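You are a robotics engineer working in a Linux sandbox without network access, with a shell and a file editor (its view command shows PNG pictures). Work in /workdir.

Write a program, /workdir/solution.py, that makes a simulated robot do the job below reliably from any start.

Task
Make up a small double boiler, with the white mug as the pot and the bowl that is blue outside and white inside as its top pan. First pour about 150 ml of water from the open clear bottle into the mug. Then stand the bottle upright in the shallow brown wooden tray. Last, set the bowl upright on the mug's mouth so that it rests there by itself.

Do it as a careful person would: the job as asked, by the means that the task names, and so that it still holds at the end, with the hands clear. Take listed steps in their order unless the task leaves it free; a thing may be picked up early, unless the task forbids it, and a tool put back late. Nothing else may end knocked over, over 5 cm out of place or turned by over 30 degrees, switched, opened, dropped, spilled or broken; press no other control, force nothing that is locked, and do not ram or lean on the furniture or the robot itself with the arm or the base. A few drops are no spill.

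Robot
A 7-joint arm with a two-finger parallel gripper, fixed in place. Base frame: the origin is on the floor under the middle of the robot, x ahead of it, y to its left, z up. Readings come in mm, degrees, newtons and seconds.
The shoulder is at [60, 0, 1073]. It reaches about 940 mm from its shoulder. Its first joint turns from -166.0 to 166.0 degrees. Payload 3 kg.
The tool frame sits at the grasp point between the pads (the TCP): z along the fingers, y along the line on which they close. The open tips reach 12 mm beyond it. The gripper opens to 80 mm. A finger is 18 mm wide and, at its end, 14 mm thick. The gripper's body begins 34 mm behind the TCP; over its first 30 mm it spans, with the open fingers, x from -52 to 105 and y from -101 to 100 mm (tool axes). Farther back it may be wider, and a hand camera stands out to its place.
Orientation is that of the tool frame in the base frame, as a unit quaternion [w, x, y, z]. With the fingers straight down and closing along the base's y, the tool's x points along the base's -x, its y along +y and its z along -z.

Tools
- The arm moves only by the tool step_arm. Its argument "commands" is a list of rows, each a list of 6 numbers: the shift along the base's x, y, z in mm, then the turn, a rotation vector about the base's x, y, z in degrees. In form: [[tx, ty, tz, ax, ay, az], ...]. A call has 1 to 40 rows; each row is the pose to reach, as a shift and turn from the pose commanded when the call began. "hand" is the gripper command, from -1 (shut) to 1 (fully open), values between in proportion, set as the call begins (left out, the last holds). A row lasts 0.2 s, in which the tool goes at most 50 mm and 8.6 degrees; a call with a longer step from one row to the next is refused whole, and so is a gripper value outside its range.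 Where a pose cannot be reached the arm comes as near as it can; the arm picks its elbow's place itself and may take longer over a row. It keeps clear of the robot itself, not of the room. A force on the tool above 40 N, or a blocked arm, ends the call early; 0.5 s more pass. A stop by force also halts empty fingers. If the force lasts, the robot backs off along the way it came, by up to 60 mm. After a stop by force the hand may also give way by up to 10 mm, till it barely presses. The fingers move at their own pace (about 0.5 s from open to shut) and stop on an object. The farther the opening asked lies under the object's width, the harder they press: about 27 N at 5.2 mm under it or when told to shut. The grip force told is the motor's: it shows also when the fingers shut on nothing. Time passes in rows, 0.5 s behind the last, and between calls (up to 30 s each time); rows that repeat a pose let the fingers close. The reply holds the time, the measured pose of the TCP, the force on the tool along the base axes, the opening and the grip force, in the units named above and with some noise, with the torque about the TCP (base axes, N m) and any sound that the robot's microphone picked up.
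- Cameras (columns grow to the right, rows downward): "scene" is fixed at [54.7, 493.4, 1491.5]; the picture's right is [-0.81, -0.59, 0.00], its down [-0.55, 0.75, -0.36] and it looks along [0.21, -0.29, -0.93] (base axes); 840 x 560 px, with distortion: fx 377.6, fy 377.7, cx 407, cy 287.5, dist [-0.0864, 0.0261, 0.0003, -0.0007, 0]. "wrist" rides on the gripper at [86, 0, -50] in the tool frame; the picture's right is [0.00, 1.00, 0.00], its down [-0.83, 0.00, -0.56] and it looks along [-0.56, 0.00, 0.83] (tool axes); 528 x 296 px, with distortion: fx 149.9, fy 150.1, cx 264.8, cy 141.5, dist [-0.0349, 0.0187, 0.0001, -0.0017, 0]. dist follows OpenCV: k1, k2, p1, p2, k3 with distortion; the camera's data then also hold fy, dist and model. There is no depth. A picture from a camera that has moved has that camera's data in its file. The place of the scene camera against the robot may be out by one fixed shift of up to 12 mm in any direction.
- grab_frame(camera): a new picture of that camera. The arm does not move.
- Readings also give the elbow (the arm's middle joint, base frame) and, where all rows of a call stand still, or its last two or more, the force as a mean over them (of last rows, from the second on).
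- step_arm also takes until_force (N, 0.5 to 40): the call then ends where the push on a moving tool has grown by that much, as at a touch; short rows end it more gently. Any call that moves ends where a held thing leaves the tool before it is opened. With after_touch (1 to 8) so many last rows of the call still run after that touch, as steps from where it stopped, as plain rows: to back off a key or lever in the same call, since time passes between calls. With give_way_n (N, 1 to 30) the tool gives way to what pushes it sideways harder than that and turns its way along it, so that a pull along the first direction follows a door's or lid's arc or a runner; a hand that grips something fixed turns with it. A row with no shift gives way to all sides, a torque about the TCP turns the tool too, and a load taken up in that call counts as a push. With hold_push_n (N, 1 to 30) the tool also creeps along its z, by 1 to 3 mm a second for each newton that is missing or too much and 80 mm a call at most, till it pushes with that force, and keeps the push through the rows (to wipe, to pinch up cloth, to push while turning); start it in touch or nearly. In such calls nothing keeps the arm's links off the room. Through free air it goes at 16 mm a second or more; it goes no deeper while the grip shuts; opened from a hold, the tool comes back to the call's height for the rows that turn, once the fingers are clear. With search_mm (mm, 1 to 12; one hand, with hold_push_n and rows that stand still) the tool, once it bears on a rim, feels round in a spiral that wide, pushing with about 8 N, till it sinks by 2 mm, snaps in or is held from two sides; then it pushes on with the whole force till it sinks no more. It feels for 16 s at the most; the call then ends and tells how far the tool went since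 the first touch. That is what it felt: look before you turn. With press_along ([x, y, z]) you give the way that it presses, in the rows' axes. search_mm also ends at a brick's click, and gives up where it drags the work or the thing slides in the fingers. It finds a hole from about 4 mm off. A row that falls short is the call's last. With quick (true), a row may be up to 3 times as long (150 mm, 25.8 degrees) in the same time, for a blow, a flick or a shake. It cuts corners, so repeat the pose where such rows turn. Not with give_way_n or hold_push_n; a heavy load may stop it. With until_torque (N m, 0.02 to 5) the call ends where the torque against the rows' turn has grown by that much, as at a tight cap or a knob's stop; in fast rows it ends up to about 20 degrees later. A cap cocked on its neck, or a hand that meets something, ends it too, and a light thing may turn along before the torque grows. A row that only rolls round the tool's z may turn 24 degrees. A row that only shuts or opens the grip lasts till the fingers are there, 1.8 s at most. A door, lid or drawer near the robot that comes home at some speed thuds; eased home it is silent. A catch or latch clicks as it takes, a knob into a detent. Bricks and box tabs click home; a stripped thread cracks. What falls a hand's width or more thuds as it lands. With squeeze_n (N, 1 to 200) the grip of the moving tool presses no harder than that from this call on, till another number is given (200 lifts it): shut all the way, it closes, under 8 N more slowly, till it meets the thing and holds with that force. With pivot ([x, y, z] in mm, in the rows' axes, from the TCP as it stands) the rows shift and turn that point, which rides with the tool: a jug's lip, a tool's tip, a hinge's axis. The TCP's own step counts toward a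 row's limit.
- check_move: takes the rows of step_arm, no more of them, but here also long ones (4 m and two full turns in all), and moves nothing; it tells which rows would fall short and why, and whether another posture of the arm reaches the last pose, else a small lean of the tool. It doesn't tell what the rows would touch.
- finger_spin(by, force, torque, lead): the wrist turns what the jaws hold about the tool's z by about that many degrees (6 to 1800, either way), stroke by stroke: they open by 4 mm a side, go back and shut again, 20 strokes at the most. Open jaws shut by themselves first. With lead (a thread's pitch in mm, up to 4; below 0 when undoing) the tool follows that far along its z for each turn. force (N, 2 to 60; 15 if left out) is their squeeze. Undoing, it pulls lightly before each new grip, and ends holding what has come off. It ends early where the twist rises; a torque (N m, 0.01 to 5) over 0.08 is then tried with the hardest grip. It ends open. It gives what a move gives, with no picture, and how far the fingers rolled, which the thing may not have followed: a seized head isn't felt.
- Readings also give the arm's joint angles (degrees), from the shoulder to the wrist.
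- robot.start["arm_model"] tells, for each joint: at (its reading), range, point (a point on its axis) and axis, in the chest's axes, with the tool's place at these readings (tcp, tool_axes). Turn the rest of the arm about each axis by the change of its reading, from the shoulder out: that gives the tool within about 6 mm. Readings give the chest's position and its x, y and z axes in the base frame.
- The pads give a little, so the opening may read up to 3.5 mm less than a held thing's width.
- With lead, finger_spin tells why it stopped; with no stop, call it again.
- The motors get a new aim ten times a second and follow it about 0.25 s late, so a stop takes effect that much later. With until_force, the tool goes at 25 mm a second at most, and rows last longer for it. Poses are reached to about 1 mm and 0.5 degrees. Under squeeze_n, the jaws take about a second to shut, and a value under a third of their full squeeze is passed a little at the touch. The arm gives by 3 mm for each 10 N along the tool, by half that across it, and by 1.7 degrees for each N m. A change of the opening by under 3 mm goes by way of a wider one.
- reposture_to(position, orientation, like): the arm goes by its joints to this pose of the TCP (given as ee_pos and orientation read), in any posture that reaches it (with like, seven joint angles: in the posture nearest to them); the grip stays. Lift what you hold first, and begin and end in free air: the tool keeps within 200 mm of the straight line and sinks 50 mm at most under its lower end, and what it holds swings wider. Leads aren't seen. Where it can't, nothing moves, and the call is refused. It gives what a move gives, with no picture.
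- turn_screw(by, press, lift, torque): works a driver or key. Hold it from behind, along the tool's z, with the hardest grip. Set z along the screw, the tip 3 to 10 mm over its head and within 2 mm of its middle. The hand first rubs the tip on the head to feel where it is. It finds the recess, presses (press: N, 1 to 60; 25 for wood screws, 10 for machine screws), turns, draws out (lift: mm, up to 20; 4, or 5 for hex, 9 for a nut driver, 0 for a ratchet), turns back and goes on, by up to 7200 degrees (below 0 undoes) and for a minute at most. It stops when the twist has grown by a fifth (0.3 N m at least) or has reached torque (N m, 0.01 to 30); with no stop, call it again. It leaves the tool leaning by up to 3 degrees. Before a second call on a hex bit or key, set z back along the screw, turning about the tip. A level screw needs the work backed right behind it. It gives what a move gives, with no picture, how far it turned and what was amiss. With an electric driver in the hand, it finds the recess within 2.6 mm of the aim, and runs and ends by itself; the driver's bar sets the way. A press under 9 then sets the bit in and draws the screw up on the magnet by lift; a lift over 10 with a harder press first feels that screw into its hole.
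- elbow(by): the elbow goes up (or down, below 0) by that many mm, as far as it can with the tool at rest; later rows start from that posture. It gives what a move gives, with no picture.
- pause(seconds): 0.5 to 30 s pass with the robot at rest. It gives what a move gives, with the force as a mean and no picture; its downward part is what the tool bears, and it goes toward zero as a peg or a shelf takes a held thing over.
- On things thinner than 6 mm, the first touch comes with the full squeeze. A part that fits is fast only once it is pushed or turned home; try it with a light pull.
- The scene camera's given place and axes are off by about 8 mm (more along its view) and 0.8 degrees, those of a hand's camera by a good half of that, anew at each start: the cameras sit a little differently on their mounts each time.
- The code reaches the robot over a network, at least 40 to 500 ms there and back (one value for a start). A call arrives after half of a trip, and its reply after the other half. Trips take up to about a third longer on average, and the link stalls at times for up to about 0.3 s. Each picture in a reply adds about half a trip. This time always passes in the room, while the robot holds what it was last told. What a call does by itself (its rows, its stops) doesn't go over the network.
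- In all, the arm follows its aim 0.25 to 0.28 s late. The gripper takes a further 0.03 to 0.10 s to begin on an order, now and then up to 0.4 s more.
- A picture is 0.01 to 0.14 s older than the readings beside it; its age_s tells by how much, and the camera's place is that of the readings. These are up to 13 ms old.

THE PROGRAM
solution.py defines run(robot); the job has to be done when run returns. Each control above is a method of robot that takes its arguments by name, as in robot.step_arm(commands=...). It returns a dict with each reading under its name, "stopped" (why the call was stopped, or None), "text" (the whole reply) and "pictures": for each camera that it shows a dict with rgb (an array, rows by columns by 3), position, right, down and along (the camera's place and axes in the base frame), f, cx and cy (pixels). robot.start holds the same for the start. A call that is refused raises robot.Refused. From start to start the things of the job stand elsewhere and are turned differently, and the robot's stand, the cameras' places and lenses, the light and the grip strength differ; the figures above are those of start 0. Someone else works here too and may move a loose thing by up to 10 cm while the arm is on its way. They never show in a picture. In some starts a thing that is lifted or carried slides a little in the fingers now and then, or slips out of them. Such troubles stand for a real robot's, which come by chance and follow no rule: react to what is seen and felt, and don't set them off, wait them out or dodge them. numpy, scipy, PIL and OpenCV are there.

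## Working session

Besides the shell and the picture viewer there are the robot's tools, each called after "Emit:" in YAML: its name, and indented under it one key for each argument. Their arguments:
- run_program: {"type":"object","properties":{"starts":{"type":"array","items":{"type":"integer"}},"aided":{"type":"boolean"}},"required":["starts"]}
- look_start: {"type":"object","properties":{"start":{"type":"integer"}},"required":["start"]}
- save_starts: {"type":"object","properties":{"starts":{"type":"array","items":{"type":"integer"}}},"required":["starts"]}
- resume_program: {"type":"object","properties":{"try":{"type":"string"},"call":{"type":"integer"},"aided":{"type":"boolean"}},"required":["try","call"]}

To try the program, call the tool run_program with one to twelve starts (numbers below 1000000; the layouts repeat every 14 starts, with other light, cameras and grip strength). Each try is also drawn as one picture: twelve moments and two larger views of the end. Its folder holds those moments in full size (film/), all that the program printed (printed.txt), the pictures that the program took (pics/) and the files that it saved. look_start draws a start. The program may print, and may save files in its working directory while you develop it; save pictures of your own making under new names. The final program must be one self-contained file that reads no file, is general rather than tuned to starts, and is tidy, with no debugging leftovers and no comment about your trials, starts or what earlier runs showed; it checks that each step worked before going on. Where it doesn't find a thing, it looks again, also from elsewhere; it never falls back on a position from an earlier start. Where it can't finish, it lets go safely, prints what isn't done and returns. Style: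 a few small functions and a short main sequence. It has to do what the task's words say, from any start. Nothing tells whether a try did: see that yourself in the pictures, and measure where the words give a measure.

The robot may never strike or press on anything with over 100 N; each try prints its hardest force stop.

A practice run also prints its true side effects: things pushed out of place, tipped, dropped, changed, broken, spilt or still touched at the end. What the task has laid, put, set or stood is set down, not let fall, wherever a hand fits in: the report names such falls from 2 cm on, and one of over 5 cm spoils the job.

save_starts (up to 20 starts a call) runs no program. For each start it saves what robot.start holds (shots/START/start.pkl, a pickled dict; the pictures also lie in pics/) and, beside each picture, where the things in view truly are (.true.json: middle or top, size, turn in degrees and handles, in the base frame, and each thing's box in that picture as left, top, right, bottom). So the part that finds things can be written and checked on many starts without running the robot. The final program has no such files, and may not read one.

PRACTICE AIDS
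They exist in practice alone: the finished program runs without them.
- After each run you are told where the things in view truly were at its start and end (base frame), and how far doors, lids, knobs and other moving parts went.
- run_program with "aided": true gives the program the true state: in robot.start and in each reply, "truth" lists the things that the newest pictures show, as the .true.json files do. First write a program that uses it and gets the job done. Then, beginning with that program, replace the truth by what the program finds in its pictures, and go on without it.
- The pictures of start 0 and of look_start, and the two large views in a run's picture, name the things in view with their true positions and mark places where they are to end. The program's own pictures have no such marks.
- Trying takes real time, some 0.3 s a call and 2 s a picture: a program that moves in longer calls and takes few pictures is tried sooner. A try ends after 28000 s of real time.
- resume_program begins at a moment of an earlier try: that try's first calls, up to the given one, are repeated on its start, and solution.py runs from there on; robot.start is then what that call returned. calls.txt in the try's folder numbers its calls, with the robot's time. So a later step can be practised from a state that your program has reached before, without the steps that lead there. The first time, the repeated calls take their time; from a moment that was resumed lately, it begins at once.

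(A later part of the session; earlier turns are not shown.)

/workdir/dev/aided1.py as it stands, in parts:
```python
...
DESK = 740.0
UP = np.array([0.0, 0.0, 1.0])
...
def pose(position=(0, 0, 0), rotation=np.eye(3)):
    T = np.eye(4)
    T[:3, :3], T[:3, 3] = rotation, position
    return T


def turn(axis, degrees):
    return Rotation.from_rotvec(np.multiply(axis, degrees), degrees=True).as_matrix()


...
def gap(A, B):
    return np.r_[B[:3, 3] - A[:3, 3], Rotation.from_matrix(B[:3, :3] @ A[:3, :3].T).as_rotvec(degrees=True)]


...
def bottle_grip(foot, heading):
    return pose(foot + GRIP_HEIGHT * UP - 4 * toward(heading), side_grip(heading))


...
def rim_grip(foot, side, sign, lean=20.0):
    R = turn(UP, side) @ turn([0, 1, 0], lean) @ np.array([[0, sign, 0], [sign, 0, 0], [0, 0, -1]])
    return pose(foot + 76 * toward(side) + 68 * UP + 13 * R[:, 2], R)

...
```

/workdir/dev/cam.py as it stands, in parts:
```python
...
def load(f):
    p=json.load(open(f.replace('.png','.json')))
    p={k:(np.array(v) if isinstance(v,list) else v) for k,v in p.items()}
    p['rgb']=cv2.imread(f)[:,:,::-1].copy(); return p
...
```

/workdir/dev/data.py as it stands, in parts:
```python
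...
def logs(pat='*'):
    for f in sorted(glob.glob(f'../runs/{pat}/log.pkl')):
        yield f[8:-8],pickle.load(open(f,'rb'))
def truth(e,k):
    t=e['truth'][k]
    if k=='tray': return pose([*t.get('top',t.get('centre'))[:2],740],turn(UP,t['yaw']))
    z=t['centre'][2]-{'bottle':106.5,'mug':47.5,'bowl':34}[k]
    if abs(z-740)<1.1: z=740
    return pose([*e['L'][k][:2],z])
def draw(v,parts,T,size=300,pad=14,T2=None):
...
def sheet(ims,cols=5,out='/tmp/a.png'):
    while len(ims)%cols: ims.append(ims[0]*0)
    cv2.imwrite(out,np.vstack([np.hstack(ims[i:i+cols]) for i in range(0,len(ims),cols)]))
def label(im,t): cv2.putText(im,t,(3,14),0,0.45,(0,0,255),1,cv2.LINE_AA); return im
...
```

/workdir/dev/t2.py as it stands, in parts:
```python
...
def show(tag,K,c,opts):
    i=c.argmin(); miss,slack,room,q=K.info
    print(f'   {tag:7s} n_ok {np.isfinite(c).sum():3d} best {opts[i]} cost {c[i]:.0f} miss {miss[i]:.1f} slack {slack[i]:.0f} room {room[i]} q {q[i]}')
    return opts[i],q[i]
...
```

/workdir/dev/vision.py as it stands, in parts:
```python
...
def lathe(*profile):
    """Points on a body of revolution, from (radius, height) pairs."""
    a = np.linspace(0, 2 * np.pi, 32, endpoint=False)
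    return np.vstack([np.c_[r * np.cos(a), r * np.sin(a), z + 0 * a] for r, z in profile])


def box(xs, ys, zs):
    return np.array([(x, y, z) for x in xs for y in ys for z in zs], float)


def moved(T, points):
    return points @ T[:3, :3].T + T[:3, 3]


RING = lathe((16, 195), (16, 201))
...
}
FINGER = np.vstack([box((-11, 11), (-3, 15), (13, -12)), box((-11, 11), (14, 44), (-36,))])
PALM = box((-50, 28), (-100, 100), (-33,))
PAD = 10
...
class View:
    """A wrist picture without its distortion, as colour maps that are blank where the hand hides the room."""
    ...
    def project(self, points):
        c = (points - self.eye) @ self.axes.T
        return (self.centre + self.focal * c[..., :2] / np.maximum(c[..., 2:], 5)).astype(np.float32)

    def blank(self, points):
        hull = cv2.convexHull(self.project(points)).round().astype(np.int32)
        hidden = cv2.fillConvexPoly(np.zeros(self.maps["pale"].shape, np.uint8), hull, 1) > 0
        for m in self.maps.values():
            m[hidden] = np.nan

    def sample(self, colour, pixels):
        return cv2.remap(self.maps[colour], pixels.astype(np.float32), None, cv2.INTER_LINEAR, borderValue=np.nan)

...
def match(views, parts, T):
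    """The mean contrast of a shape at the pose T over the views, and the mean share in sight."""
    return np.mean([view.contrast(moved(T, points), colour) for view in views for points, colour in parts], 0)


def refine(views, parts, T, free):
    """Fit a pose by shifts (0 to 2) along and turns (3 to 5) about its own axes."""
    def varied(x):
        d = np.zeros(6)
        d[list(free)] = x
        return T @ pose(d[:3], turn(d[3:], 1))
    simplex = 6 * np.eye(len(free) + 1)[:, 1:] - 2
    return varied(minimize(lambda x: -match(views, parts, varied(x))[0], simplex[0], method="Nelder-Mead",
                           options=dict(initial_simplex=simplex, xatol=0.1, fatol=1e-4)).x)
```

View /tmp/a.png

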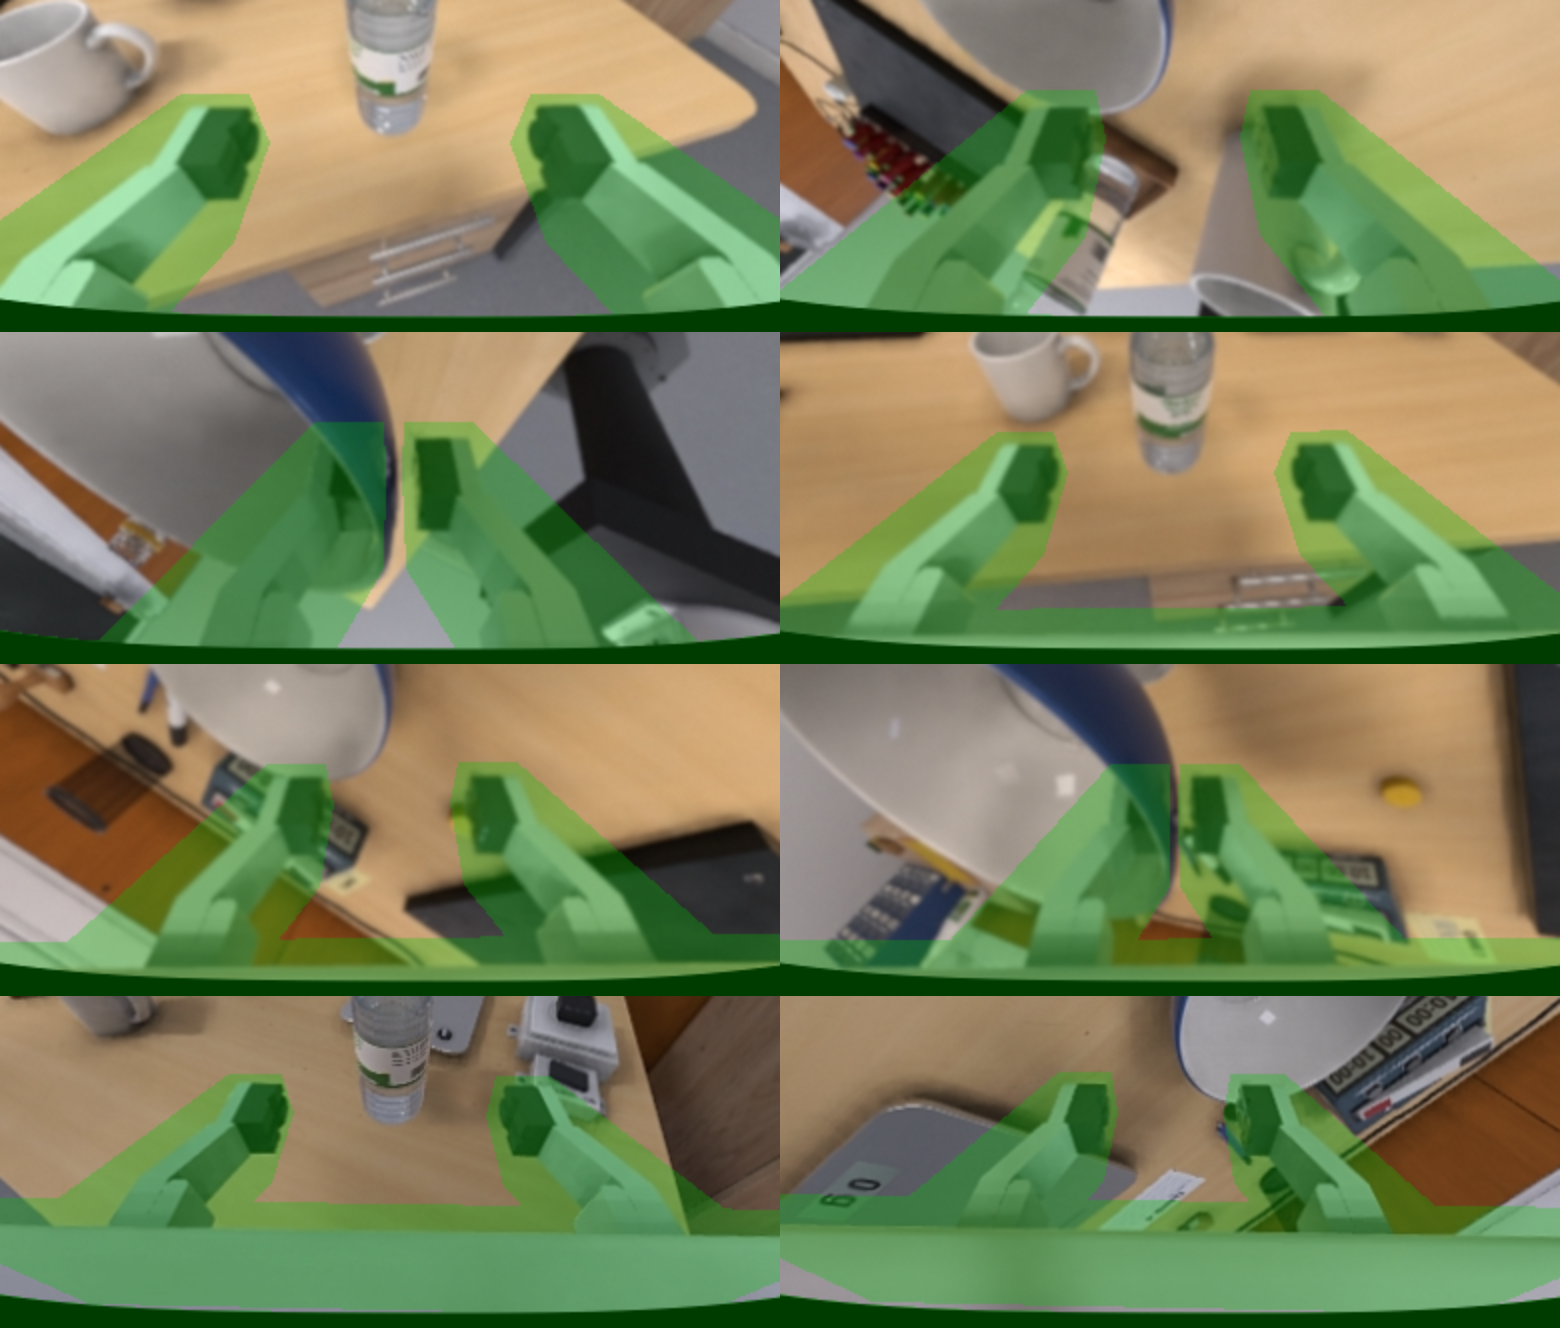

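```bash
cd /workdir/dev; python - <<'E'
import re
s=open('vision.py').read()
s=re.sub(r'RING = .*?\n}\n','''RING = lathe((14.3, 196.8), (14.3, 200.6))
RIM = lathe((74.6, 68.3))
SHAPES = {
    "bottle": [(lathe((29, 0), (32, 60), (32, 105)), "pale"), (lathe((29, 0), (32, 60), (31, 139)), "pale"), (RING, "yellow")],
    "mug": [(lathe((33.5, 0), (38, 10), (40, 95)), "white")],
    "bowl": [(lathe((28, 0), (52, 18), (67, 38), (75.5, 67)), "pale"), (RIM, "white")],
    "tray": [(box((-74, 74), (-49, 49), (0, 20)), "brown")],
}
''',s,flags=re.S)
s=s.replace('(14, 44), (-36,)','(14, 35), (-36,)').replace('(-50, 28)','(-50, 25)')
s+='''

def search(views, name, around, reach, level=DESK):
    """The best fitting pose of a thing that stands within reach of a place, and how well it fits."""
    parts, (points, colour) = SHAPES[name], SHAPES[name][0]
    steps = np.arange(-reach, reach + 1, 10.0)
    places = box(around[0] + steps, around[1] + steps, [level])
    middle = points.mean(0)
    probes = [middle + (points[::4] - middle) * scale for scale in ((0.6, 0.6, 0.6), (1.7, 1.7, 1))]
    rough = sum(np.nan_to_num(view.sample(colour, view.project(places[:, None] + p)), nan=0.5).mean(1) * sign
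                for view in views for p, sign in zip(probes, (1, -1)))
    yaws = range(0, 180, 15) if name == "tray" else [0]
    poses = [pose(place, turn(UP, yaw)) for place in places[np.argsort(-rough)[:240 // len(yaws)]] for yaw in yaws]
    poses.sort(key=lambda T: -match(views, parts, T)[0])
    fits = []
    for T in poses[:40]:
        if len(fits) < 3 and all(np.linalg.norm(gap(T, F)[:3]) > 30 for F in fits):
            fits.append(refine(views, parts, T, (0, 1, 5) if name == "tray" else (0, 1)))
    return sorted(fits, key=lambda T: -match(views, parts, T)[0])


TIPS = np.array([[0.8, -43.3, 2.1], [0.8, 45.1, 2.1]])


def calibrate(views):
    """The camera's shift on its mount, from where the dark tips of the open fingers show."""
    light = cv2.GaussianBlur(np.max([view.rgb.max(2) for view in views], 0), (0, 0), 0.7)
    dark = cv2.morphologyEx(np.uint8(light < 0.5 * np.median(light[180:250, 160:390])), cv2.MORPH_OPEN, np.ones((7, 7)))
    _, _, stats, blobs = cv2.connectedComponentsWithStats(dark)
    blobs, view = blobs[(stats[:, 4] > 300) & (stats[:, 4] < 2500)], views[0]
    tips = moved(view.tool, TIPS)
    seen = np.array([blobs[np.linalg.norm(blobs - pixel, axis=1).argmin()] for pixel in view.project(tips)])
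    rays = np.c_[(seen - view.centre) / view.focal, [1, 1]]
    depth = np.linalg.norm(TIPS[0] - TIPS[1]) / np.linalg.norm(rays[0] - rays[1])
    return ((tips - view.eye) @ view.axes.T - rays * depth).mean(0)
'''
open('vision.py','w').write(s)
E
cat >> data.py <<'E'
def calib(log): return calibrate([View(e['pic'],e['tool'],e['width'],np.zeros(3)) for e in log if e['tag']=='survey'])
def mk(e,m): return View(e['pic'],e['tool'],e['width'],m)
E
cat > t_survey.py <<'E'
from data import *
import time,sys
M=pickle.load(open('mounts.pkl','rb'))
for name,log in logs(sys.argv[1] if len(sys.argv)>1 else '*'):
    m=calib(log); es=[e for e in log if e['tag']=='survey']; vs=[mk(e,m) for e in es]; print(name,m,M.get(name,m)[:3])
    for k in SHAPES:
        t=time.time(); F=search(vs,k,(350,450),700)
        print('   ',k,*[f"{gap(truth(es[-1],k),T)[[0,1,5]]} {np.round(match(vs,SHAPES[k],T)*100)}" for T in F],round(time.time()-t,1))
E
python t_survey.py
```

```text
005_start1 [-1.  -1.8  2.1] [-0.8 -1.1  1.9]
    bottle [-200.2  259.4    0. ] [37. 92.] [-200.3  259.6    0. ] [37. 92.] [-1.3  3.2  0. ] [30. 40.] 2.0
    mug [1.3 1.1 0. ] [ 77. 100.] [ 196.5 -260.     0. ] [40. 62.] [197.3  55.4   0. ] [33. 92.] 0.9
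    bowl [-1.   1.2  0. ] [73. 88.] [-1.   1.2  0. ] [73. 88.] [-1.1  1.1  0. ] [73. 88.] 1.4
    tray [  1.8   1.2 179.6] [52. 65.] [ 114.1  331.7 -132. ] [27. 67.] [ 28.1  24.3 -90.7] [25. 71.] 0.6
005_start2 [ 0.3  1.2 -8.9] [ 1.5  0.8 -8.2]
    bottle [-304.7  254.1    0. ] [34. 92.] [-304.1  248.1    0. ] [34. 93.] [-4.1  4.5  0. ] [26. 59.] 1.6
    mug [-2.7  3.5  0. ] [65. 99.] [162.3 119.4   0. ] [37. 93.] [ 312.6 -117.4    0. ] [31. 84.] 0.9
    bowl [-8.4  2.8  0. ] [66. 90.] [-8.3  2.8  0. ] [66. 90.] [-8.6  2.6  0. ] [66. 90.] 1.5
    tray [-4.1  4.1  0.3] [59. 84.] [ -4.5   3.9 179.4] [59. 83.] [24.9 22.7 88.7] [30. 86.] 0.6
008_start13 [ 0.6  2.5 15.4] [ 0.2  3.6 15.8]
    bottle [-3.5 -0.6  0. ] [37. 74.] [-3.4 -0.5  0. ] [37. 74.] [-286.5   69.6    0. ] [37. 86.] 1.8
    mug [-1.7 -0.4  0. ] [ 78. 100.] [-1.6 -0.3  0. ] [ 78. 100.] [281.5 -74.3   0. ] [42. 74.] 0.9
    bowl [-2.5 -3.1  0. ] [66. 85.] [ -66.9 -202.2    0. ] [ 38. 100.] [ -67.1 -202.4    0. ] [ 38. 100.] 1.4
    tray [ -0.8   0.6 178.3] [65. 83.] 0.4
008_start3 [-0.5 -3.5  1.2] [-1.3 -3.6  1.1]
    bottle [ 0.4 -3.1  0. ] [38. 77.] [-149.8   62.2    0. ] [35. 90.] 1.5
    mug [ 2.3 -1.2  0. ] [ 76. 100.] [151.1 -72.7   0. ] [46. 79.] 1.0
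    bowl [ 2.6 -6.3  0. ] [53. 76.] [ -63.3 -203.4    0. ] [39. 99.] [239.7 -54.8   0. ] [30. 69.] 1.4
    tray [ 3.4 -0.9 -0.2] [59. 75.] [ 3.4 -0.9 -0.2] [59. 75.] [ 3.4 -1.  -0.3] [59. 75.] 0.6
008_start5 [2.6 1.1 1.7] [ 2.1 -0.4  1.1]
    bottle [-1.7 -4.2  0. ] [39. 82.] [-144.9  -33.1    0. ] [36. 91.] 1.8
    mug [ 0.2 -1.6  0. ] [ 78. 100.] [ 0.1 -1.6  0. ] [ 78. 100.] [144.5  23.9   0. ] [45. 87.] 0.9
    bowl [-0.4 -3.3  0. ] [60. 77.] [ -65.5 -200.9    0. ] [ 35. 100.] [ -65.6 -200.8    0. ] [ 35. 100.] 1.4
    tray [   0.5   -0.6 -179.4] [71. 86.] 0.4
008_start7 [-4.7  1.1  8.8] [-5.4  1.2  8.7]
    bottle [-3.1 -2.4  0. ] [40. 82.] [-155.3  -39.7    0. ] [37. 91.] [-120.   176.6    0. ] [17. 61.] 2.0
    mug [-1.7 -0.3  0. ] [ 80. 100.] [-1.7 -0.4  0. ] [ 80. 100.] [150.5  32.8   0. ] [46. 88.] 1.0
    bowl [-3.3 -1.8  0. ] [69. 87.] [-3.4 -1.9  0. ] [69. 87.] [ -67.6 -195.6    0. ] [ 33. 100.] 1.5
    tray [  -1.1   -0.  -179.7] [70. 87.] [ -1.   -0.5 179.3] [70. 87.] 0.6
008_start8 [-1.2  3.6  5.5] [-0.5  4.9  5.6]
    bottle [ -3.1 120.9   0. ] [34. 92.] [1.5 1.6 0. ] [30. 80.] [102.8 305.2   0. ] [18. 67.] 1.6
    mug [0.4 3.3 0. ] [ 73. 100.] [   2.2 -117.     0. ] [40. 85.] [101.9 188.2   0. ] [32. 85.] 0.9
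    bowl [-0.4  2.5  0. ] [70. 87.] [-0.4  2.5  0. ] [70. 87.] [-0.4  2.3  0. ] [70. 87.] 1.6
    tray [  -0.6    3.3 -179.2] [64. 85.] [  -0.3    3.3 -179.1] [64. 85.] 0.6
008_start9 [ 1.3 -0.7 -4.5] [ 1.7 -2.3 -3.5]
    bottle [-369.   -37.5    0. ] [37. 95.] [-6.6 -0.9  0. ] [26. 71.] [-331.7  179.5    0. ] [16. 69.] 1.7
    mug [-2.4  1.7  0. ] [ 80. 100.] [-2.5  1.8  0. ] [ 80. 100.] [360.   32.2   0. ] [30. 69.] 1.0
    bowl [-4.2  1.7  0. ] [58. 75.] [ -69.1 -196.     0. ] [ 39. 100.] [ -69.1 -196.     0. ] [ 39. 100.] 1.5
    tray [-1.7  0.9  0.5] [64. 82.] [-1.6  0.9  0.5] [64. 82.] [-6.8 35.7 90.3] [29. 82.] 0.6
```

```bash
cd /workdir/dev; python - <<'E'
s=open('vision.py').read()
s=s.replace('def search(views, name, around, reach, level=DESK):','def search(views, name, around, reach, taken=(), level=DESK):')
s=s.replace("    middle = points.mean(0)\n","    for x, y, radius in taken:\n        places = places[np.hypot(places[:, 0] - x, places[:, 1] - y) > radius + 15]\n    middle = points.mean(0)\n")
open('vision.py','w').write(s)
E
cat > t_track.py <<'E'
from data import *
import time,sys
rng=np.random.default_rng(0)
RAD=dict(bottle=32,mug=39,bowl=75,tray=50)
BOT=lathe((33,0),(33,140),(17,185),(17,215)); BOWL=lathe((35,-2),(55,16),(70,38),(78,69))
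USE={'above bottle':['bottle'],'hover':['bottle'],'near':['bottle'],'close':['bottle'],'pour45':['mug'],'pour60':['mug'],'tray side':['tray'],'stood':['bottle','tray'],'stood high':['bottle','tray'],'above bowl':['bowl','mug'],'bowl hover':['bowl'],'bowl near':['bowl'],'over mug':['mug'],'over mug low':['mug']}
R={}
for name,log in logs():
    m=calib(log)
    for e in log:
        for k in USE.get(e['tag'],[]):
            v=mk(e,m); T0=truth(e,k)
            if e['tag'] in('pour45','pour60','tray side'): v.blank(moved(e['tool']@np.linalg.inv(bottle_grip(np.zeros(3),0)),BOT))
            if e['tag'].startswith('over mug'):
                c=np.linalg.inv(e['tool'])@np.r_[e['truth']['bowl']['centre'],1]; sg=-np.sign(c[1])
                v.blank(moved(e['tool']@np.linalg.inv(rim_grip(np.zeros(3),0,-sg)),BOWL)) if 0 else v.blank(moved(truth(e,'bowl'),BOWL))
            taken=[(*e['L'][o][:2],RAD[o]) for o in RAD if o!=k and {o,k}!={'bottle','tray'} and truth(e,o)[2,3]<750]
            F=search([v],k,T0[:2,3]+rng.uniform(-70,70,2),120,taken,T0[2,3])
            sc=match([v],SHAPES[k],F[0]); d=gap(T0,F[0]); alt=[match([v],SHAPES[k],T)[0] for T in F if np.linalg.norm(gap(T,F[0])[:3])>15]
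            R.setdefault((e['tag'],k),[]).append(f"{np.hypot(*d[:2]):5.1f} ({sc[0]*100:2.0f}/{sc[1]*100:3.0f} {max(alt+[0])*100:2.0f})")
for k,v in R.items(): print(f'{k[0]:13s}{k[1]:7s}',*v)
E
python t_track.py
```

```text
above bottle bottle    1.7 (52/100  0)   5.5 (37/100 21)   2.4 (45/100  0)   3.4 (44/100  0)   3.8 (43/100  0)   3.0 (45/100  0)   0.6 (44/100  0)   2.5 (38/100 21)
hover        bottle    2.1 (55/100 25)   2.9 (50/100 31)   2.7 (56/100 25)   2.1 (57/100 29)   2.3 (51/100 33)   1.7 (53/100 28)   2.0 (51/100  0)   2.6 (38/100 21)
near         bottle    0.6 (71/100  0)   1.7 (64/100  0)   1.9 (42/ 77  0)   1.8 (66/100  0)   1.6 (62/100  0)   1.6 (53/ 92 17)   1.0 (52/ 97  0)   2.7 (66/100  0)
close        bottle    0.4 (67/ 99  0)   1.6 (54/ 94 25)   2.2 (38/ 66 20)   1.9 (61/ 99  0)   1.6 (52/ 97  0)   1.8 (41/ 83 22)   1.1 (46/ 84  0)   2.4 (59/ 96  0)
pour45       mug       1.3 (47/ 71 16)   2.2 (57/ 83 10)   1.7 (39/ 59 12)   1.8 (49/ 73 14)   1.5 (51/ 75 13)   0.3 (38/ 57 14)   1.7 (46/ 67 13)
pour60       mug       5.1 ( 9/ 25  6)   2.6 (23/ 46  7)  26.0 ( 5/ 16  2)   1.6 (12/ 28  7)  74.3 ( 6/ 21  5)   0.5 ( 8/ 18  5)   2.7 ( 9/ 24  5)
tray side    tray    181.1 (13/ 87 10)  29.1 ( 0/  4  0)   2.9 (34/ 48 28)   1.2 (53/ 70 32)  35.6 (39/ 72 18)   1.3 (46/ 66 36)   1.7 (42/ 63  0)
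stood        bottle    1.7 (49/ 99  0)   1.9 (65/100  0)   2.3 (35/ 78 18)   1.5 (57/100  0)   1.9 (65/100  0)   1.7 (62/100  0)   1.7 (48/ 97  0)
stood        tray      0.8 (36/ 82 12)  36.3 (14/ 52 10)   3.8 (44/ 80 21)   0.9 (43/ 77 27)  12.6 (33/ 85 17)   2.9 (44/ 84 20)  75.6 (17/ 65 16)
stood high   bottle    1.0 (40/100  0)   1.9 (43/ 92 38)   2.1 (42/100 20)   1.8 (41/100 21)   1.2 (45/100 22)   1.2 (49/100 20)   2.3 (45/100  0)
stood high   tray      1.4 (31/ 75 19)  68.4 (10/ 26 10)   3.8 (61/100  0)   1.0 (55/ 94  0)   1.6 (38/ 73  0)   2.1 (53/ 93  0)  49.9 (15/ 99 14)
above bowl   bowl      1.7 (85/ 98  0)   0.9 (88/100  0)   5.2 (89/ 98  0)   4.0 (85/100  0)   4.1 (84/100  0)   3.9 (87/100  0)   3.9 (86/100  0)   1.0 (85/100  0)
above bowl   mug       1.7 (72/100  0)   1.8 (76/100  0)   3.5 (58/100 16)   0.9 (69/100  0)   0.5 (68/100  0)   0.7 (64/100  0)   2.4 (70/100  0)   2.3 (69/100  0)
bowl hover   bowl      2.1 (87/100 36)   1.3 (85/100  0)   3.7 (80/100  0)   2.0 (88/100  0)   1.6 (82/100  0)   2.7 (89/100 36)   2.6 (89/100  0)   1.8 (86/100 38)
bowl near    bowl      1.9 (68/ 91 32)   1.8 (71/ 90  0)   4.0 (62/ 90 34)   0.7 (70/ 90  0)   0.8 (69/ 90  0)   2.4 (68/ 90  0)   1.3 (71/ 90  0)   1.7 (68/ 90  0)
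over mug     mug       1.2 (56/ 68  0)   1.2 (43/ 66 21)   1.8 (42/ 65 22)   0.8 (52/ 68  0)   2.4 (48/ 67  0)   2.2 (35/ 52 26)   1.1 (49/ 62  0)
over mug low mug       1.0 (42/ 52 25)   0.9 (29/ 49 21)   1.4 (29/ 50 21)   1.4 (40/ 54 25)   2.9 (38/ 54 21) 201.2 (33/ 97 30)   1.6 (37/ 48  0)
```

```bash
cd /workdir/dev; sed -i 's|\[:240 // len(yaws)\]|[:200]|' vision.py; cat > t_tray.py <<'E'
from data import *
rng=np.random.default_rng(0)
BOT=lathe((33,0),(33,140),(17,185),(17,215)); ims=[]
for name,log in logs():
    m=calib(log)
    for e in log:
        if e['tag'] in ('tray side','stood high'):
            v=mk(e,m); T0=truth(e,'tray')
            if e['tag']=='tray side': v.blank(moved(e['tool']@np.linalg.inv(bottle_grip(np.zeros(3),0)),BOT))
            else: v.blank(moved(truth(e,'bottle'),BOT))
            F=search([v],'tray',T0[:2,3]+rng.uniform(-70,70,2),120)
            sc=match([v],SHAPES['tray'],F[0]); d=gap(T0,F[0])
            ims.append(label(draw(v,SHAPES['tray'],F[0],T2=T0,pad=30),f"{name[4:]} {np.hypot(*d[:2]):.1f} {sc*100} {match([v],SHAPES['tray'],T0)*100}"))
sheet(ims)
E
python t_tray.py
```

```text
(no output)
```

View /tmp/a.png

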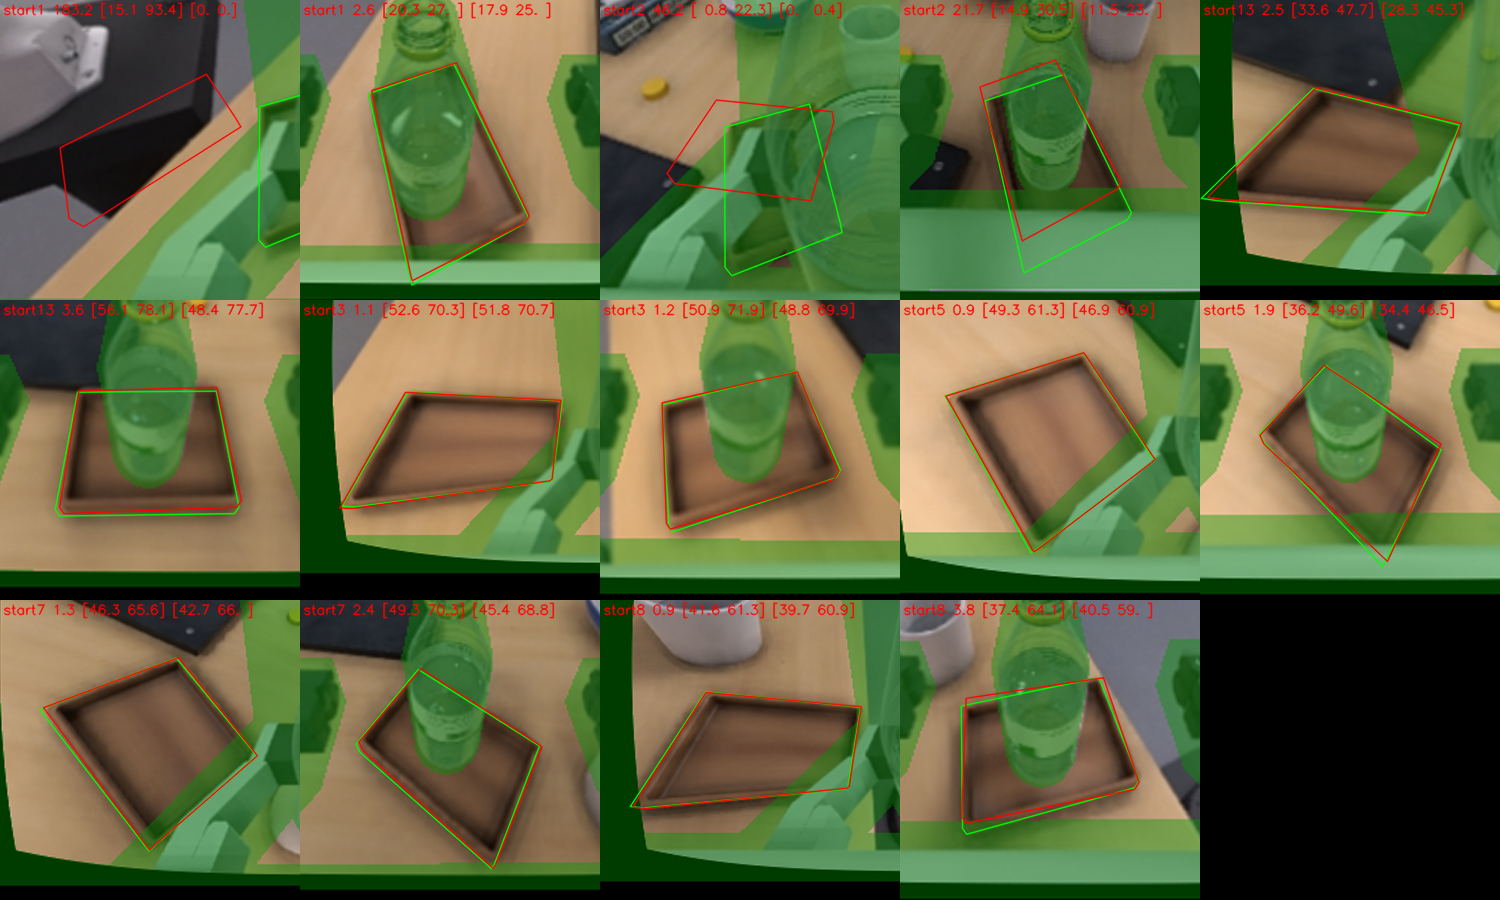

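```bash
cd /workdir/dev; cat > t_hand.py <<'E'
from data import *
def arc(a0,a1,r=14.3,zs=(196.8,200.6)):
    a=np.radians(np.linspace(a0,a1,6)); return np.vstack([np.c_[-r*np.cos(a),r*np.sin(a),z+0*a] for z in zs])
SEC=[(arc(a,a+45),'yellow') for a in (-90,-45,0,45)]
PIV=pose([0,0,198.7]); ims=[]
sec=[(p-[0,0,198.7],c) for p,c in SEC]
for name,log in logs():
    m=calib(log)
    for e in log:
        if e['tag'] in ('shut','pour45','upright','tray low'):
            v=mk(e,m); T0=e['tool']@np.linalg.inv(bottle_grip(np.zeros(3),0))@PIV
            C=[T0@pose([x,0,z]) for x in range(-12,13,3) for z in range(-30,10,2)]
            T=max(C,key=lambda T:match([v],sec,T)[0])
            T3=refine([v],sec,T,(0,1,2)); T3=refine([v],sec,T3,(0,1,2))
            T5=refine([v],sec,T3,(0,1,2,4)); T5=refine([v],sec,T5,(0,1,2,4))
            t=e['truth']['bottle']; c=(np.linalg.inv(T0)@np.r_[t['centre'],1])[:3]+[0,0,92.2]
            print(name,f"{e['tag']:9s}",'true centre',c,t['tilt'],'ring',gap(np.eye(4),np.linalg.inv(T0)@T3)[:3],'tiltfit',gap(np.eye(4),np.linalg.inv(T0)@T5)[[0,1,2,4]],match([v],sec,T3)*100,match([v],sec,T5)*100)
            if e['tag'] in('shut','tray low'): ims.append(label(draw(v,sec,T5,size=380,pad=10)[80:300].copy(),name))
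sheet(ims,4)
E
python t_hand.py
```

```text
005_start1 shut      true centre [-0.2  0.3 -1.1] 0 ring [ 5.5 -1.3 -0.4] tiltfit [-1.9 -0.7 -0.1 -1.6] [ 35. 100.] [31.7 95.7]
005_start1 pour45    true centre [-0.1  0.1 -0.4] 45 ring [ 6.  -7.1  0.4] tiltfit [ 5.1 -6.7 -0.4  4.2] [ 22.1 100. ] [23.3 97. ]
005_start1 upright   true centre [ 0.1  0.2 -0.3] 0 ring [ 0.6 -2.4 -0. ] tiltfit [ 0.5 -2.3 -0.4  1.3] [32.8 95.7] [33.4 95.8]
005_start1 tray low  true centre [-3.2 -0.2 -3.2] 4 ring [ 4.4 -1.5 -1.8] tiltfit [ 3.8 -1.4 -1.6 -0.8] [ 48.8 100. ] [ 46.8 100. ]
005_start2 shut      true centre [-1.  -0.2 -1. ] 0 ring [-0.4 -0.4 -0.6] tiltfit [ 0.1 -0.4 -1.2  2.7] [ 55.6 100. ] [ 55.7 100. ]
005_start2 pour45    true centre [-0.7 -0.3 -1.2] 47 ring [ 3.4 -1.1 -0.9] tiltfit [ 3.4 -1.1 -1.5  3. ] [ 53.3 100. ] [ 56.7 100. ]
005_start2 upright   true centre [-1.3  0.3 -1.2] 3 ring [ 4.3 -1.2 -1.6] tiltfit [ 4.3 -1.2 -2.4  3.8] [ 50.5 100. ] [ 53.5 100. ]
005_start2 tray low  true centre [-1.   0.1 -1.6] 2 ring [ 3.5 -1.  -0.6] tiltfit [ 3.6 -1.1 -1.   2.4] [ 55. 100.] [ 57.6 100. ]
008_start13 shut      true centre [ 0.1  0.1 -1.5] 0 ring [ 518.7  260.5 -246. ] tiltfit [ 515.3  258.5 -247.2   14.7] [  0.2 100. ] [  0.2 100. ]
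008_start13 pour45    true centre [ 0.4  0.  -0.8] 45 ring [-16.  -4. -34.] tiltfit [-22.4  -6.  -35.5   4. ] [ 0.  64.3] [ 0.  38.1]
008_start13 upright   true centre [-0.4 -0.4 -1.1] 0 ring [  4.   -8.9 -26.4] tiltfit [ 45.6 -30.8 -40.  -11.1] [  2.8 100. ] [  6.4 100. ]
008_start13 tray low  true centre [ 0.7  0.2 -1. ] 0 ring [ 24.3 -12.3 -56.7] tiltfit [ 31.3 -14.8 -73.1  34.8] [  5.8 100. ] [  7.5 100. ]
008_start3 shut      true centre [ 0.1 -0.2 -0.4] 0 ring [ 0.9 -1.8 -1.3] tiltfit [ 0.8 -1.8 -1.2 -0.7] [ 53.2 100. ] [ 52.1 100. ]
008_start3 pour45    true centre [ 0.6 -0.5 -0.8] 45 ring [ 1.  -1.1 -1.4] tiltfit [ 1.1 -1.1 -1.6  1.3] [ 52.2 100. ] [ 52.7 100. ]
008_start3 upright   true centre [ 0.1  0.1 -0.5] 0 ring [ 1.8 -1.1 -1. ] tiltfit [ 1.7 -1.1 -1.2  0.9] [ 48.6 100. ] [ 48.8 100. ]
008_start3 tray low  true centre [-0.3  0.3 -0.4] 0 ring [ 1.2 -0.7 -1.4] tiltfit [ 1.  -0.7 -1.1 -1.6] [ 47.7 100. ] [ 46.2 100. ]
008_start5 shut      true centre [ 0.3  0.1 -0.4] 0 ring [-2.4  1.2 -1.6] tiltfit [ 52.2  25.6 -18.    6.3] [27.8 87.5] [ 14.3 100. ]
008_start5 pour45    true centre [ 0.5  0.4 -1.8] 45 ring [ 1.5 -0.3 -2.6] tiltfit [ 1.5 -0.3 -2.7  0.5] [46.6 95.8] [46.6 95.8]
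008_start5 upright   true centre [ 1.5  0.4 -5.3] 1 ring [ 0.8 -0.1 -6.1] tiltfit [ 0.8 -0.1 -6.  -0.5] [ 52.1 100. ] [ 52.2 100. ]
008_start5 tray low  true centre [  1.8   0.1 -11.7] 1 ring [ -0.2  -0.7 -12.5] tiltfit [ -0.4  -0.7 -12.2  -1.1] [ 54.9 100. ] [ 55.3 100. ]
008_start7 shut      true centre [-0.9 -0.3  0.6] 0 ring [139.9 -40.7   2.6] tiltfit [137.9 -40.2   2.9  -2.4] [ 21. 100.] [ 21.3 100. ]
008_start7 pour45    true centre [  2.3  -0.8 -12. ] 45 ring [  1.7  -1.4 -11.8] tiltfit [  1.7  -1.4 -11.9   0.1] [ 52.8 100. ] [ 52.9 100. ]
008_start7 upright   true centre [  3.7  -0.3 -15.8] 6 ring [ -4.8  -2.2 -17.8] tiltfit [ -5.2  -2.  -16.4  -5.3] [ 52.3 100. ] [ 52.6 100. ]
008_start7 tray low  true centre [  4.1   0.3 -15.9] 5 ring [ -4.9  -1.7 -17.6] tiltfit [ -5.   -1.6 -16.4  -5.5] [ 51.9 100. ] [ 52.4 100. ]
008_start8 shut      true centre [0.4 0.4 0.3] 0 ring [ -4.1   2.  -14.6] tiltfit [-11.2   1.6  -9.6  -3. ] [  3. 100.] [  1. 100.]
008_start8 pour45    true centre [-0.1 -0.1  0.1] 45 ring [10.8  0.4 -3.8] tiltfit [12.1 -0.  -5.  -0.9] [ 2.4 65.3] [ 4.2 92.4]
008_start8 upright   true centre [ 1.2 -0.3 -0.5] 0 ring [ 31.  -16.4 -32.3] tiltfit [ 51.2 -27.5 -36.9  17.7] [  4.5 100. ] [  9.7 100. ]
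008_start8 tray low  true centre [ 0.2 -0.4  0.2] 1 ring [35.8 -1.4 -3.3] tiltfit [366.5 -12.2   5.8  -0.2] [ 4.1 97.7] [ 24. 100.]
008_start9 shut      true centre [-1.4 -0.2 -1.5] 0 ring [-1.9 -2.3 -0.9] tiltfit [-5.9 -1.  -1.2  3.9] [ 56.4 100. ] [ 38.7 100. ]
```

View /tmp/a.png

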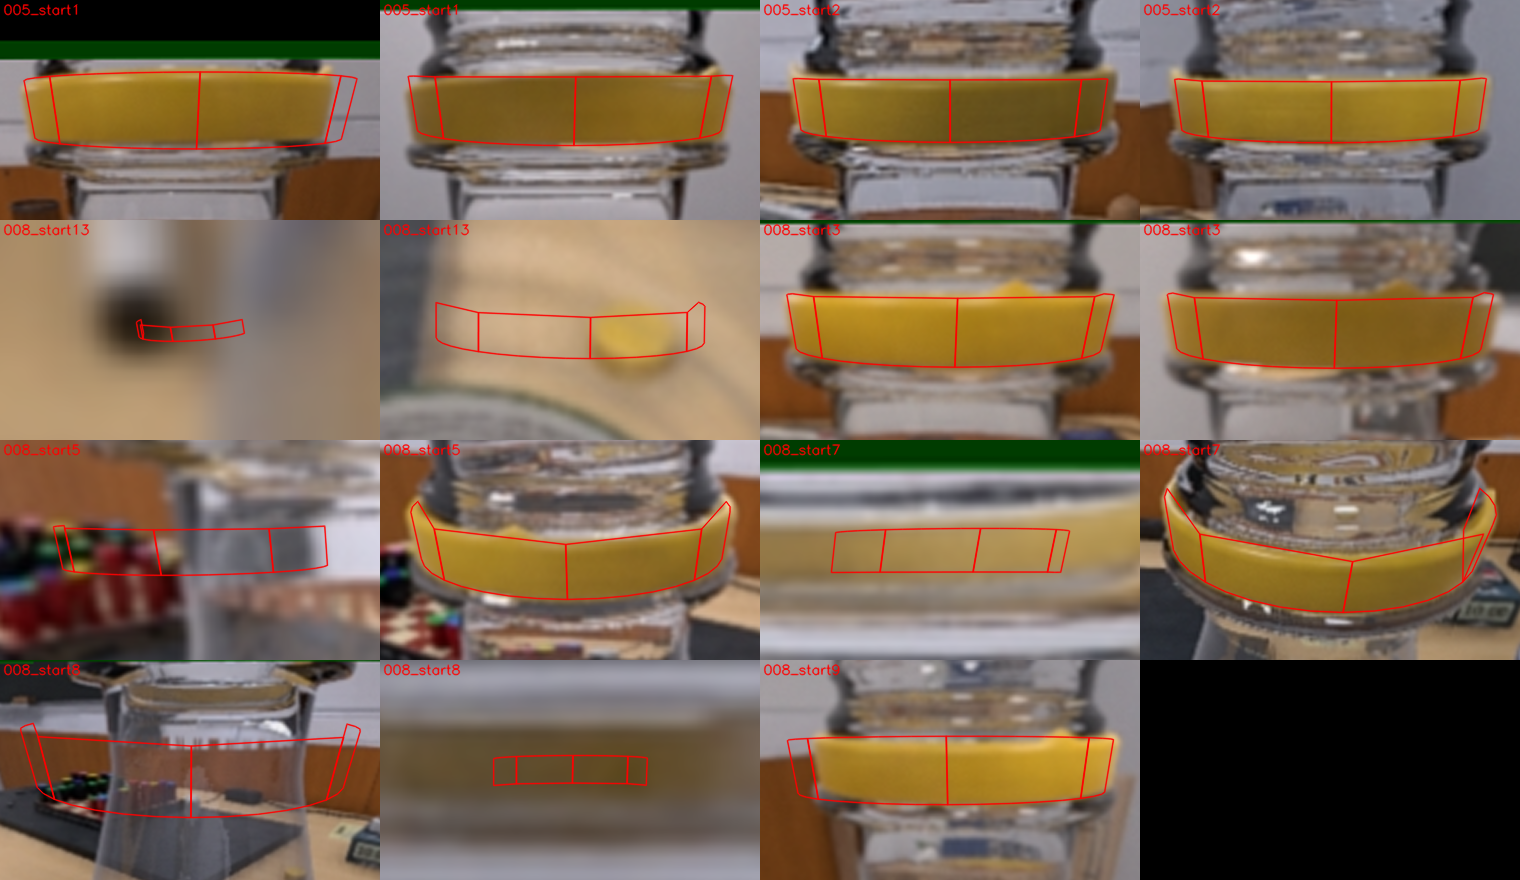

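```bash
cd /workdir/dev; python - <<'E'
s=open('vision.py').read()
a=s.index('def refine'); b=s.index('def search')
s=s[:a]+'''def refine(views, parts, T, free):
    """Fit a pose by shifts (0 to 2) along and turns (3 to 5) about its own axes."""
    def varied(x):
        d = np.eye(6)[:, free] @ x
        return T @ pose(d[:3], turn(d[3:], 1))
    x = np.zeros(len(free))
    for step in (4, -2):
        simplex = x + step * np.eye(len(x) + 1)[:, 1:]
        x = minimize(lambda x: -match(views, parts, varied(x))[0], x, method="Nelder-Mead",
                     options=dict(initial_simplex=simplex, xatol=0.1, fatol=1e-4)).x
    return varied(x)


'''+s[b:]
s=s.replace("[[0.8, -43.3, 2.1], [0.8, 45.1, 2.1]]","[[0.8, -44.2, 2.1], [0.8, 44.2, 2.1]]")
open('vision.py','w').write(s)
E
cat > t_bowl.py <<'E'
from data import *
ims=[]
for name,log in logs():
    m=calib(log); seen=0
    for e in log:
        if e['tag']=='bowl near': seen=1
        if seen and e['tag'] in ('bowl near','bowl shut','bowl up','over mug','over mug low','contact','released','done','done high'):
            v=mk(e,m); t=e['truth']['bowl']; T0=pose(np.array(t['centre'])-[0,0,34]+[2,-2,1])
            T=refine([v],SHAPES['bowl'],T0,(0,1,2,3,4)); T=refine([v],SHAPES['bowl'],T,(0,1,2,3,4))
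            c=(T@[0,0,34,1])[:3]; n=np.degrees(e['tool'][:3,:3].T@T[:3,2]-e['tool'][2,:3])
            print(name,f"{e['tag']:12s}",c-t['centre'],t['tilt'],round(np.degrees(np.arccos(T[2,2])),1),n,match([v],SHAPES['bowl'],T)*100)
            if e['tag'] in('over mug','done'): ims.append(label(draw(v,SHAPES['bowl'],T),name))
sheet(ims)
E
python t_bowl.py
```

```text
005_start1 bowl near    [0.4 1.3 0.4] 0 0.6 [-0.4 -0.4  0.2] [68.8 90.4]
005_start1 bowl shut    [ 1.1 -0.9 -0.1] 0 1.1 [-0.4  1.  -0.3] [55.4 75.8]
005_start1 bowl near    [0.9 1.2 0.9] 0 0.9 [ 0.3 -0.8  0.3] [71.4 90.8]
005_start1 bowl shut    [0.9 1.8 0.4] 1 0.9 [ 0.1  0.8 -0.3] [55.9 75.2]
005_start1 bowl up      [ 0.9  1.  -0.9] 2 1.9 [-0.7  1.7 -0.6] [48.6 76. ]
005_start1 over mug     [ 1.2  0.3 -0. ] 3 3.8 [-2.2  3.  -0.9] [43.3 75. ]
005_start1 over mug low [ 1.6  0.  -0.1] 3 3.7 [-2.4  2.8 -0.9] [44.7 75.4]
005_start1 contact      [ 1.8  1.3 -0.2] 3 3.4 [-2.   2.6 -0.8] [47.2 75.2]
005_start1 released     [ 1.5  0.6 -0.1] 11 10.7 [ 0.6 10.3 -2.7] [45.  77.7]
005_start1 done         [1.3 1.1 0.1] 11 10.4 [ 0.2 10.  -2.7] [61.2 90. ]
005_start1 done high    [0.5 1.2 1.5] 11 10.7 [ 1.4 10.3 -2.7] [ 88.5 100. ]
005_start2 bowl near    [0.6 1.1 2.3] 0 0.0 [-0. -0. -0.] [66.2 90. ]
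005_start2 bowl shut    [1.3 0.7 1. ] 1 2.2 [ 0.1 -2.  -0.7] [51.7 74.4]
005_start2 bowl up      [1.6 1.2 0.6] 2 2.8 [ 0.1 -2.6 -0.9] [50.7 72.9]
005_start2 over mug     [-0.   2.2  0.5] 2 2.9 [ 0.3 -2.8 -0.9] [50.8 73.8]
005_start2 over mug low [0.6 2.3 0.6] 2 3.1 [ 0.  -2.9 -1. ] [49.3 73.2]
005_start2 contact      [1.  1.7 1.6] 2 3.0 [ 0.5 -2.8 -0.9] [49.9 73.6]
005_start2 released     [-1.2 -1.2 -2.4] 13 11.5 [  0.7 -11.1  -2.8] [44.4 77.7]
005_start2 done         [-0.7 -3.3  0.3] 13 8.9 [ 0.6 -8.5 -2.4] [55.2 89.6]
005_start2 done high    [-1.3  0.1  3.1] 13 13.9 [  4.4 -12.8  -2.9] [ 79.8 100. ]
008_start13 bowl near    [ 0.1  0.3 -0.2] 0 0.8 [-0.8  0.1 -0. ] [71.5 91.4]
008_start13 bowl shut    [-0.7 -0.2 -0.1] 2 2.2 [-0.3  2.  -0.7] [43.9 61.1]
008_start13 bowl up      [-0.7 -1.   0.1] 2 2.1 [-0.   2.  -0.7] [35.4 63.1]
008_start13 over mug     [-1.1  0.7 -0.9] 2 2.0 [-0.2  1.9 -0.6] [37.7 62.9]
008_start13 over mug low [-0.5  0.2 -0.7] 2 2.1 [-0.1  2.  -0.7] [40.4 61.5]
008_start13 contact      [-1.1  0.  -0.6] 2 2.4 [-0.   2.2 -0.8] [40.5 61.1]
008_start13 released     [-1.9  0.2 -1.6] 10 10.2 [-2.1  9.6 -2.6] [42. 66.]
008_start13 done         [-0.2 -0.1 -0.5] 10 10.5 [-3.2  9.7 -2.5] [59.8 90.6]
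008_start13 done high    [0.5 0.9 0.2] 10 11.6 [-1.5 11.1 -2.8] [ 79.6 100. ]
008_start3 bowl near    [-0.7  0.   1.4] 0 0.5 [ 0.1 -0.5  0.2] [69.7 90.6]
008_start3 bowl shut    [-0.8 -0.2  1. ] 2 2.2 [ 0.5  2.  -0.7] [57.4 75. ]
008_start3 bowl up      [ 0.7  0.6 -0.8] 3 3.0 [-0.8  2.7 -0.9] [40.6 75.8]
008_start3 over mug     [1.3 1.2 0. ] 2 2.8 [ 0.6  2.6 -0.9] [28.3 75.2]
008_start3 over mug low [1.7 2.6 0.8] 3 3.1 [ 0.8  2.8 -0.9] [28.6 75.6]
008_start3 contact      [1.6 1.8 0.4] 3 2.6 [ 1.   2.2 -0.7] [29.1 75.2]
008_start3 released     [ 1.2  2.3 -3.2] 9 7.9 [ 4.3  6.4 -1.7] [32.7 82. ]
008_start3 done         [-0.5  0.4  0.1] 9 8.6 [ 3.6  7.5 -2. ] [50.3 90.2]
008_start3 done high    [ 0.  -0.1  1.3] 9 10.0 [ 5.3  8.2 -2. ] [ 85.4 100. ]
008_start5 bowl near    [-1.5 -0.3 -0.7] 0 0.8 [-0.8  0.   0. ] [68.5 90.4]
008_start5 bowl shut    [-2.1 -2.2 -0.1] 3 3.3 [-0.   3.2 -1. ] [47.8 73. ]
008_start5 bowl up      [-1.7 -1.4 -0.6] 4 3.8 [ 0.1  3.6 -1.2] [48.6 72.5]
008_start5 over mug     [-2.2  0.9 -0.1] 4 3.7 [ 0.1  3.5 -1.1] [46.5 72.3]
008_start5 over mug low [-2.   1.2 -0.8] 4 4.5 [-0.8  4.2 -1.4] [50.  73.2]
008_start5 contact      [-1.6  0.5  0.1] 5 4.7 [-0.4  4.4 -1.4] [50.3 72.9]
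008_start5 released     [-2.1  0.5 -0.7] 10 10.1 [ 2.5  9.4 -2.5] [53.9 78.3]
008_start5 done         [-1.7 -1.3  1. ] 10 9.5 [ 2.2  8.8 -2.4] [58.5 89.6]
008_start5 done high    [-0.5 -1.6  1.2] 10 10.8 [ 3.  10.1 -2.6] [ 87.1 100. ]
008_start7 bowl near    [-0.1 -0.4 -0.2] 0 0.9 [-0.7 -0.5  0.2] [73.5 90.8]
008_start7 bowl shut    [-0.  -0.3  1.3] 3 2.9 [ 0.4  2.7 -0.9] [44.1 73.6]
008_start7 bowl up      [-1.7 -0.6 -0.1] 3 2.8 [-0.1  2.6 -0.9] [45.4 74.8]
008_start7 over mug     [-1.2  0.9 -1.1] 2 1.7 [ 0.7  1.5 -0.5] [53.3 77.7]
008_start7 over mug low [-1.3  0.6 -0.7] 2 1.8 [ 0.2  1.7 -0.6] [54.5 77.7]
008_start7 contact      [-1.6  2.  -0.9] 2 2.3 [-0.   2.2 -0.7] [55.  77.9]
008_start7 released     [-1.3 -0.2 -0.3] 9 9.2 [-8.5  3.3 -0.5] [65.2 85.9]
008_start7 done         [-0.8 -1.4  0.6] 9 9.5 [-9.1  2.8 -0.3] [59.6 91.4]
008_start7 done high    [ 0.3 -0.9 -1.6] 9 8.6 [-5.1  6.7 -1.8] [ 74.7 100. ]
008_start8 bowl near    [-0.5  1.2  0.9] 0 0.8 [ 0.1 -0.8  0.3] [68.4 90.2]
008_start8 bowl shut    [0.7 0.7 0.5] 3 2.7 [-0.5  2.5 -0.8] [54.1 72.9]
008_start8 bowl up      [-0.1  2.   0.3] 3 3.0 [ 0.5  2.8 -1. ] [40.9 73.6]
008_start8 over mug     [ 3.   1.1 -6.4] 2 1.3 [-0.7 -1.   0.4] [20.  77.3]
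008_start8 over mug low [ 2.6  0.6 -6.1] 3 0.6 [-0.6  0.1 -0. ] [20.7 77. ]
008_start8 contact      [ 2.4  1.7 -3.9] 3 0.7 [-0.1  0.7 -0.2] [21.9 76.2]
008_start8 released     [  4.9   6.6 -20.3] 10 8.9 [-8.8 -1.1  1.1] [30.5 84.8]
008_start8 done         [ 2.1  1.8 -1.5] 10 8.6 [-4.6  7.  -1.9] [43.1 89.6]
008_start8 done high    [0.2 1.3 0.4] 10 9.4 [-3.7  8.4 -2.3] [ 73.2 100. ]
```

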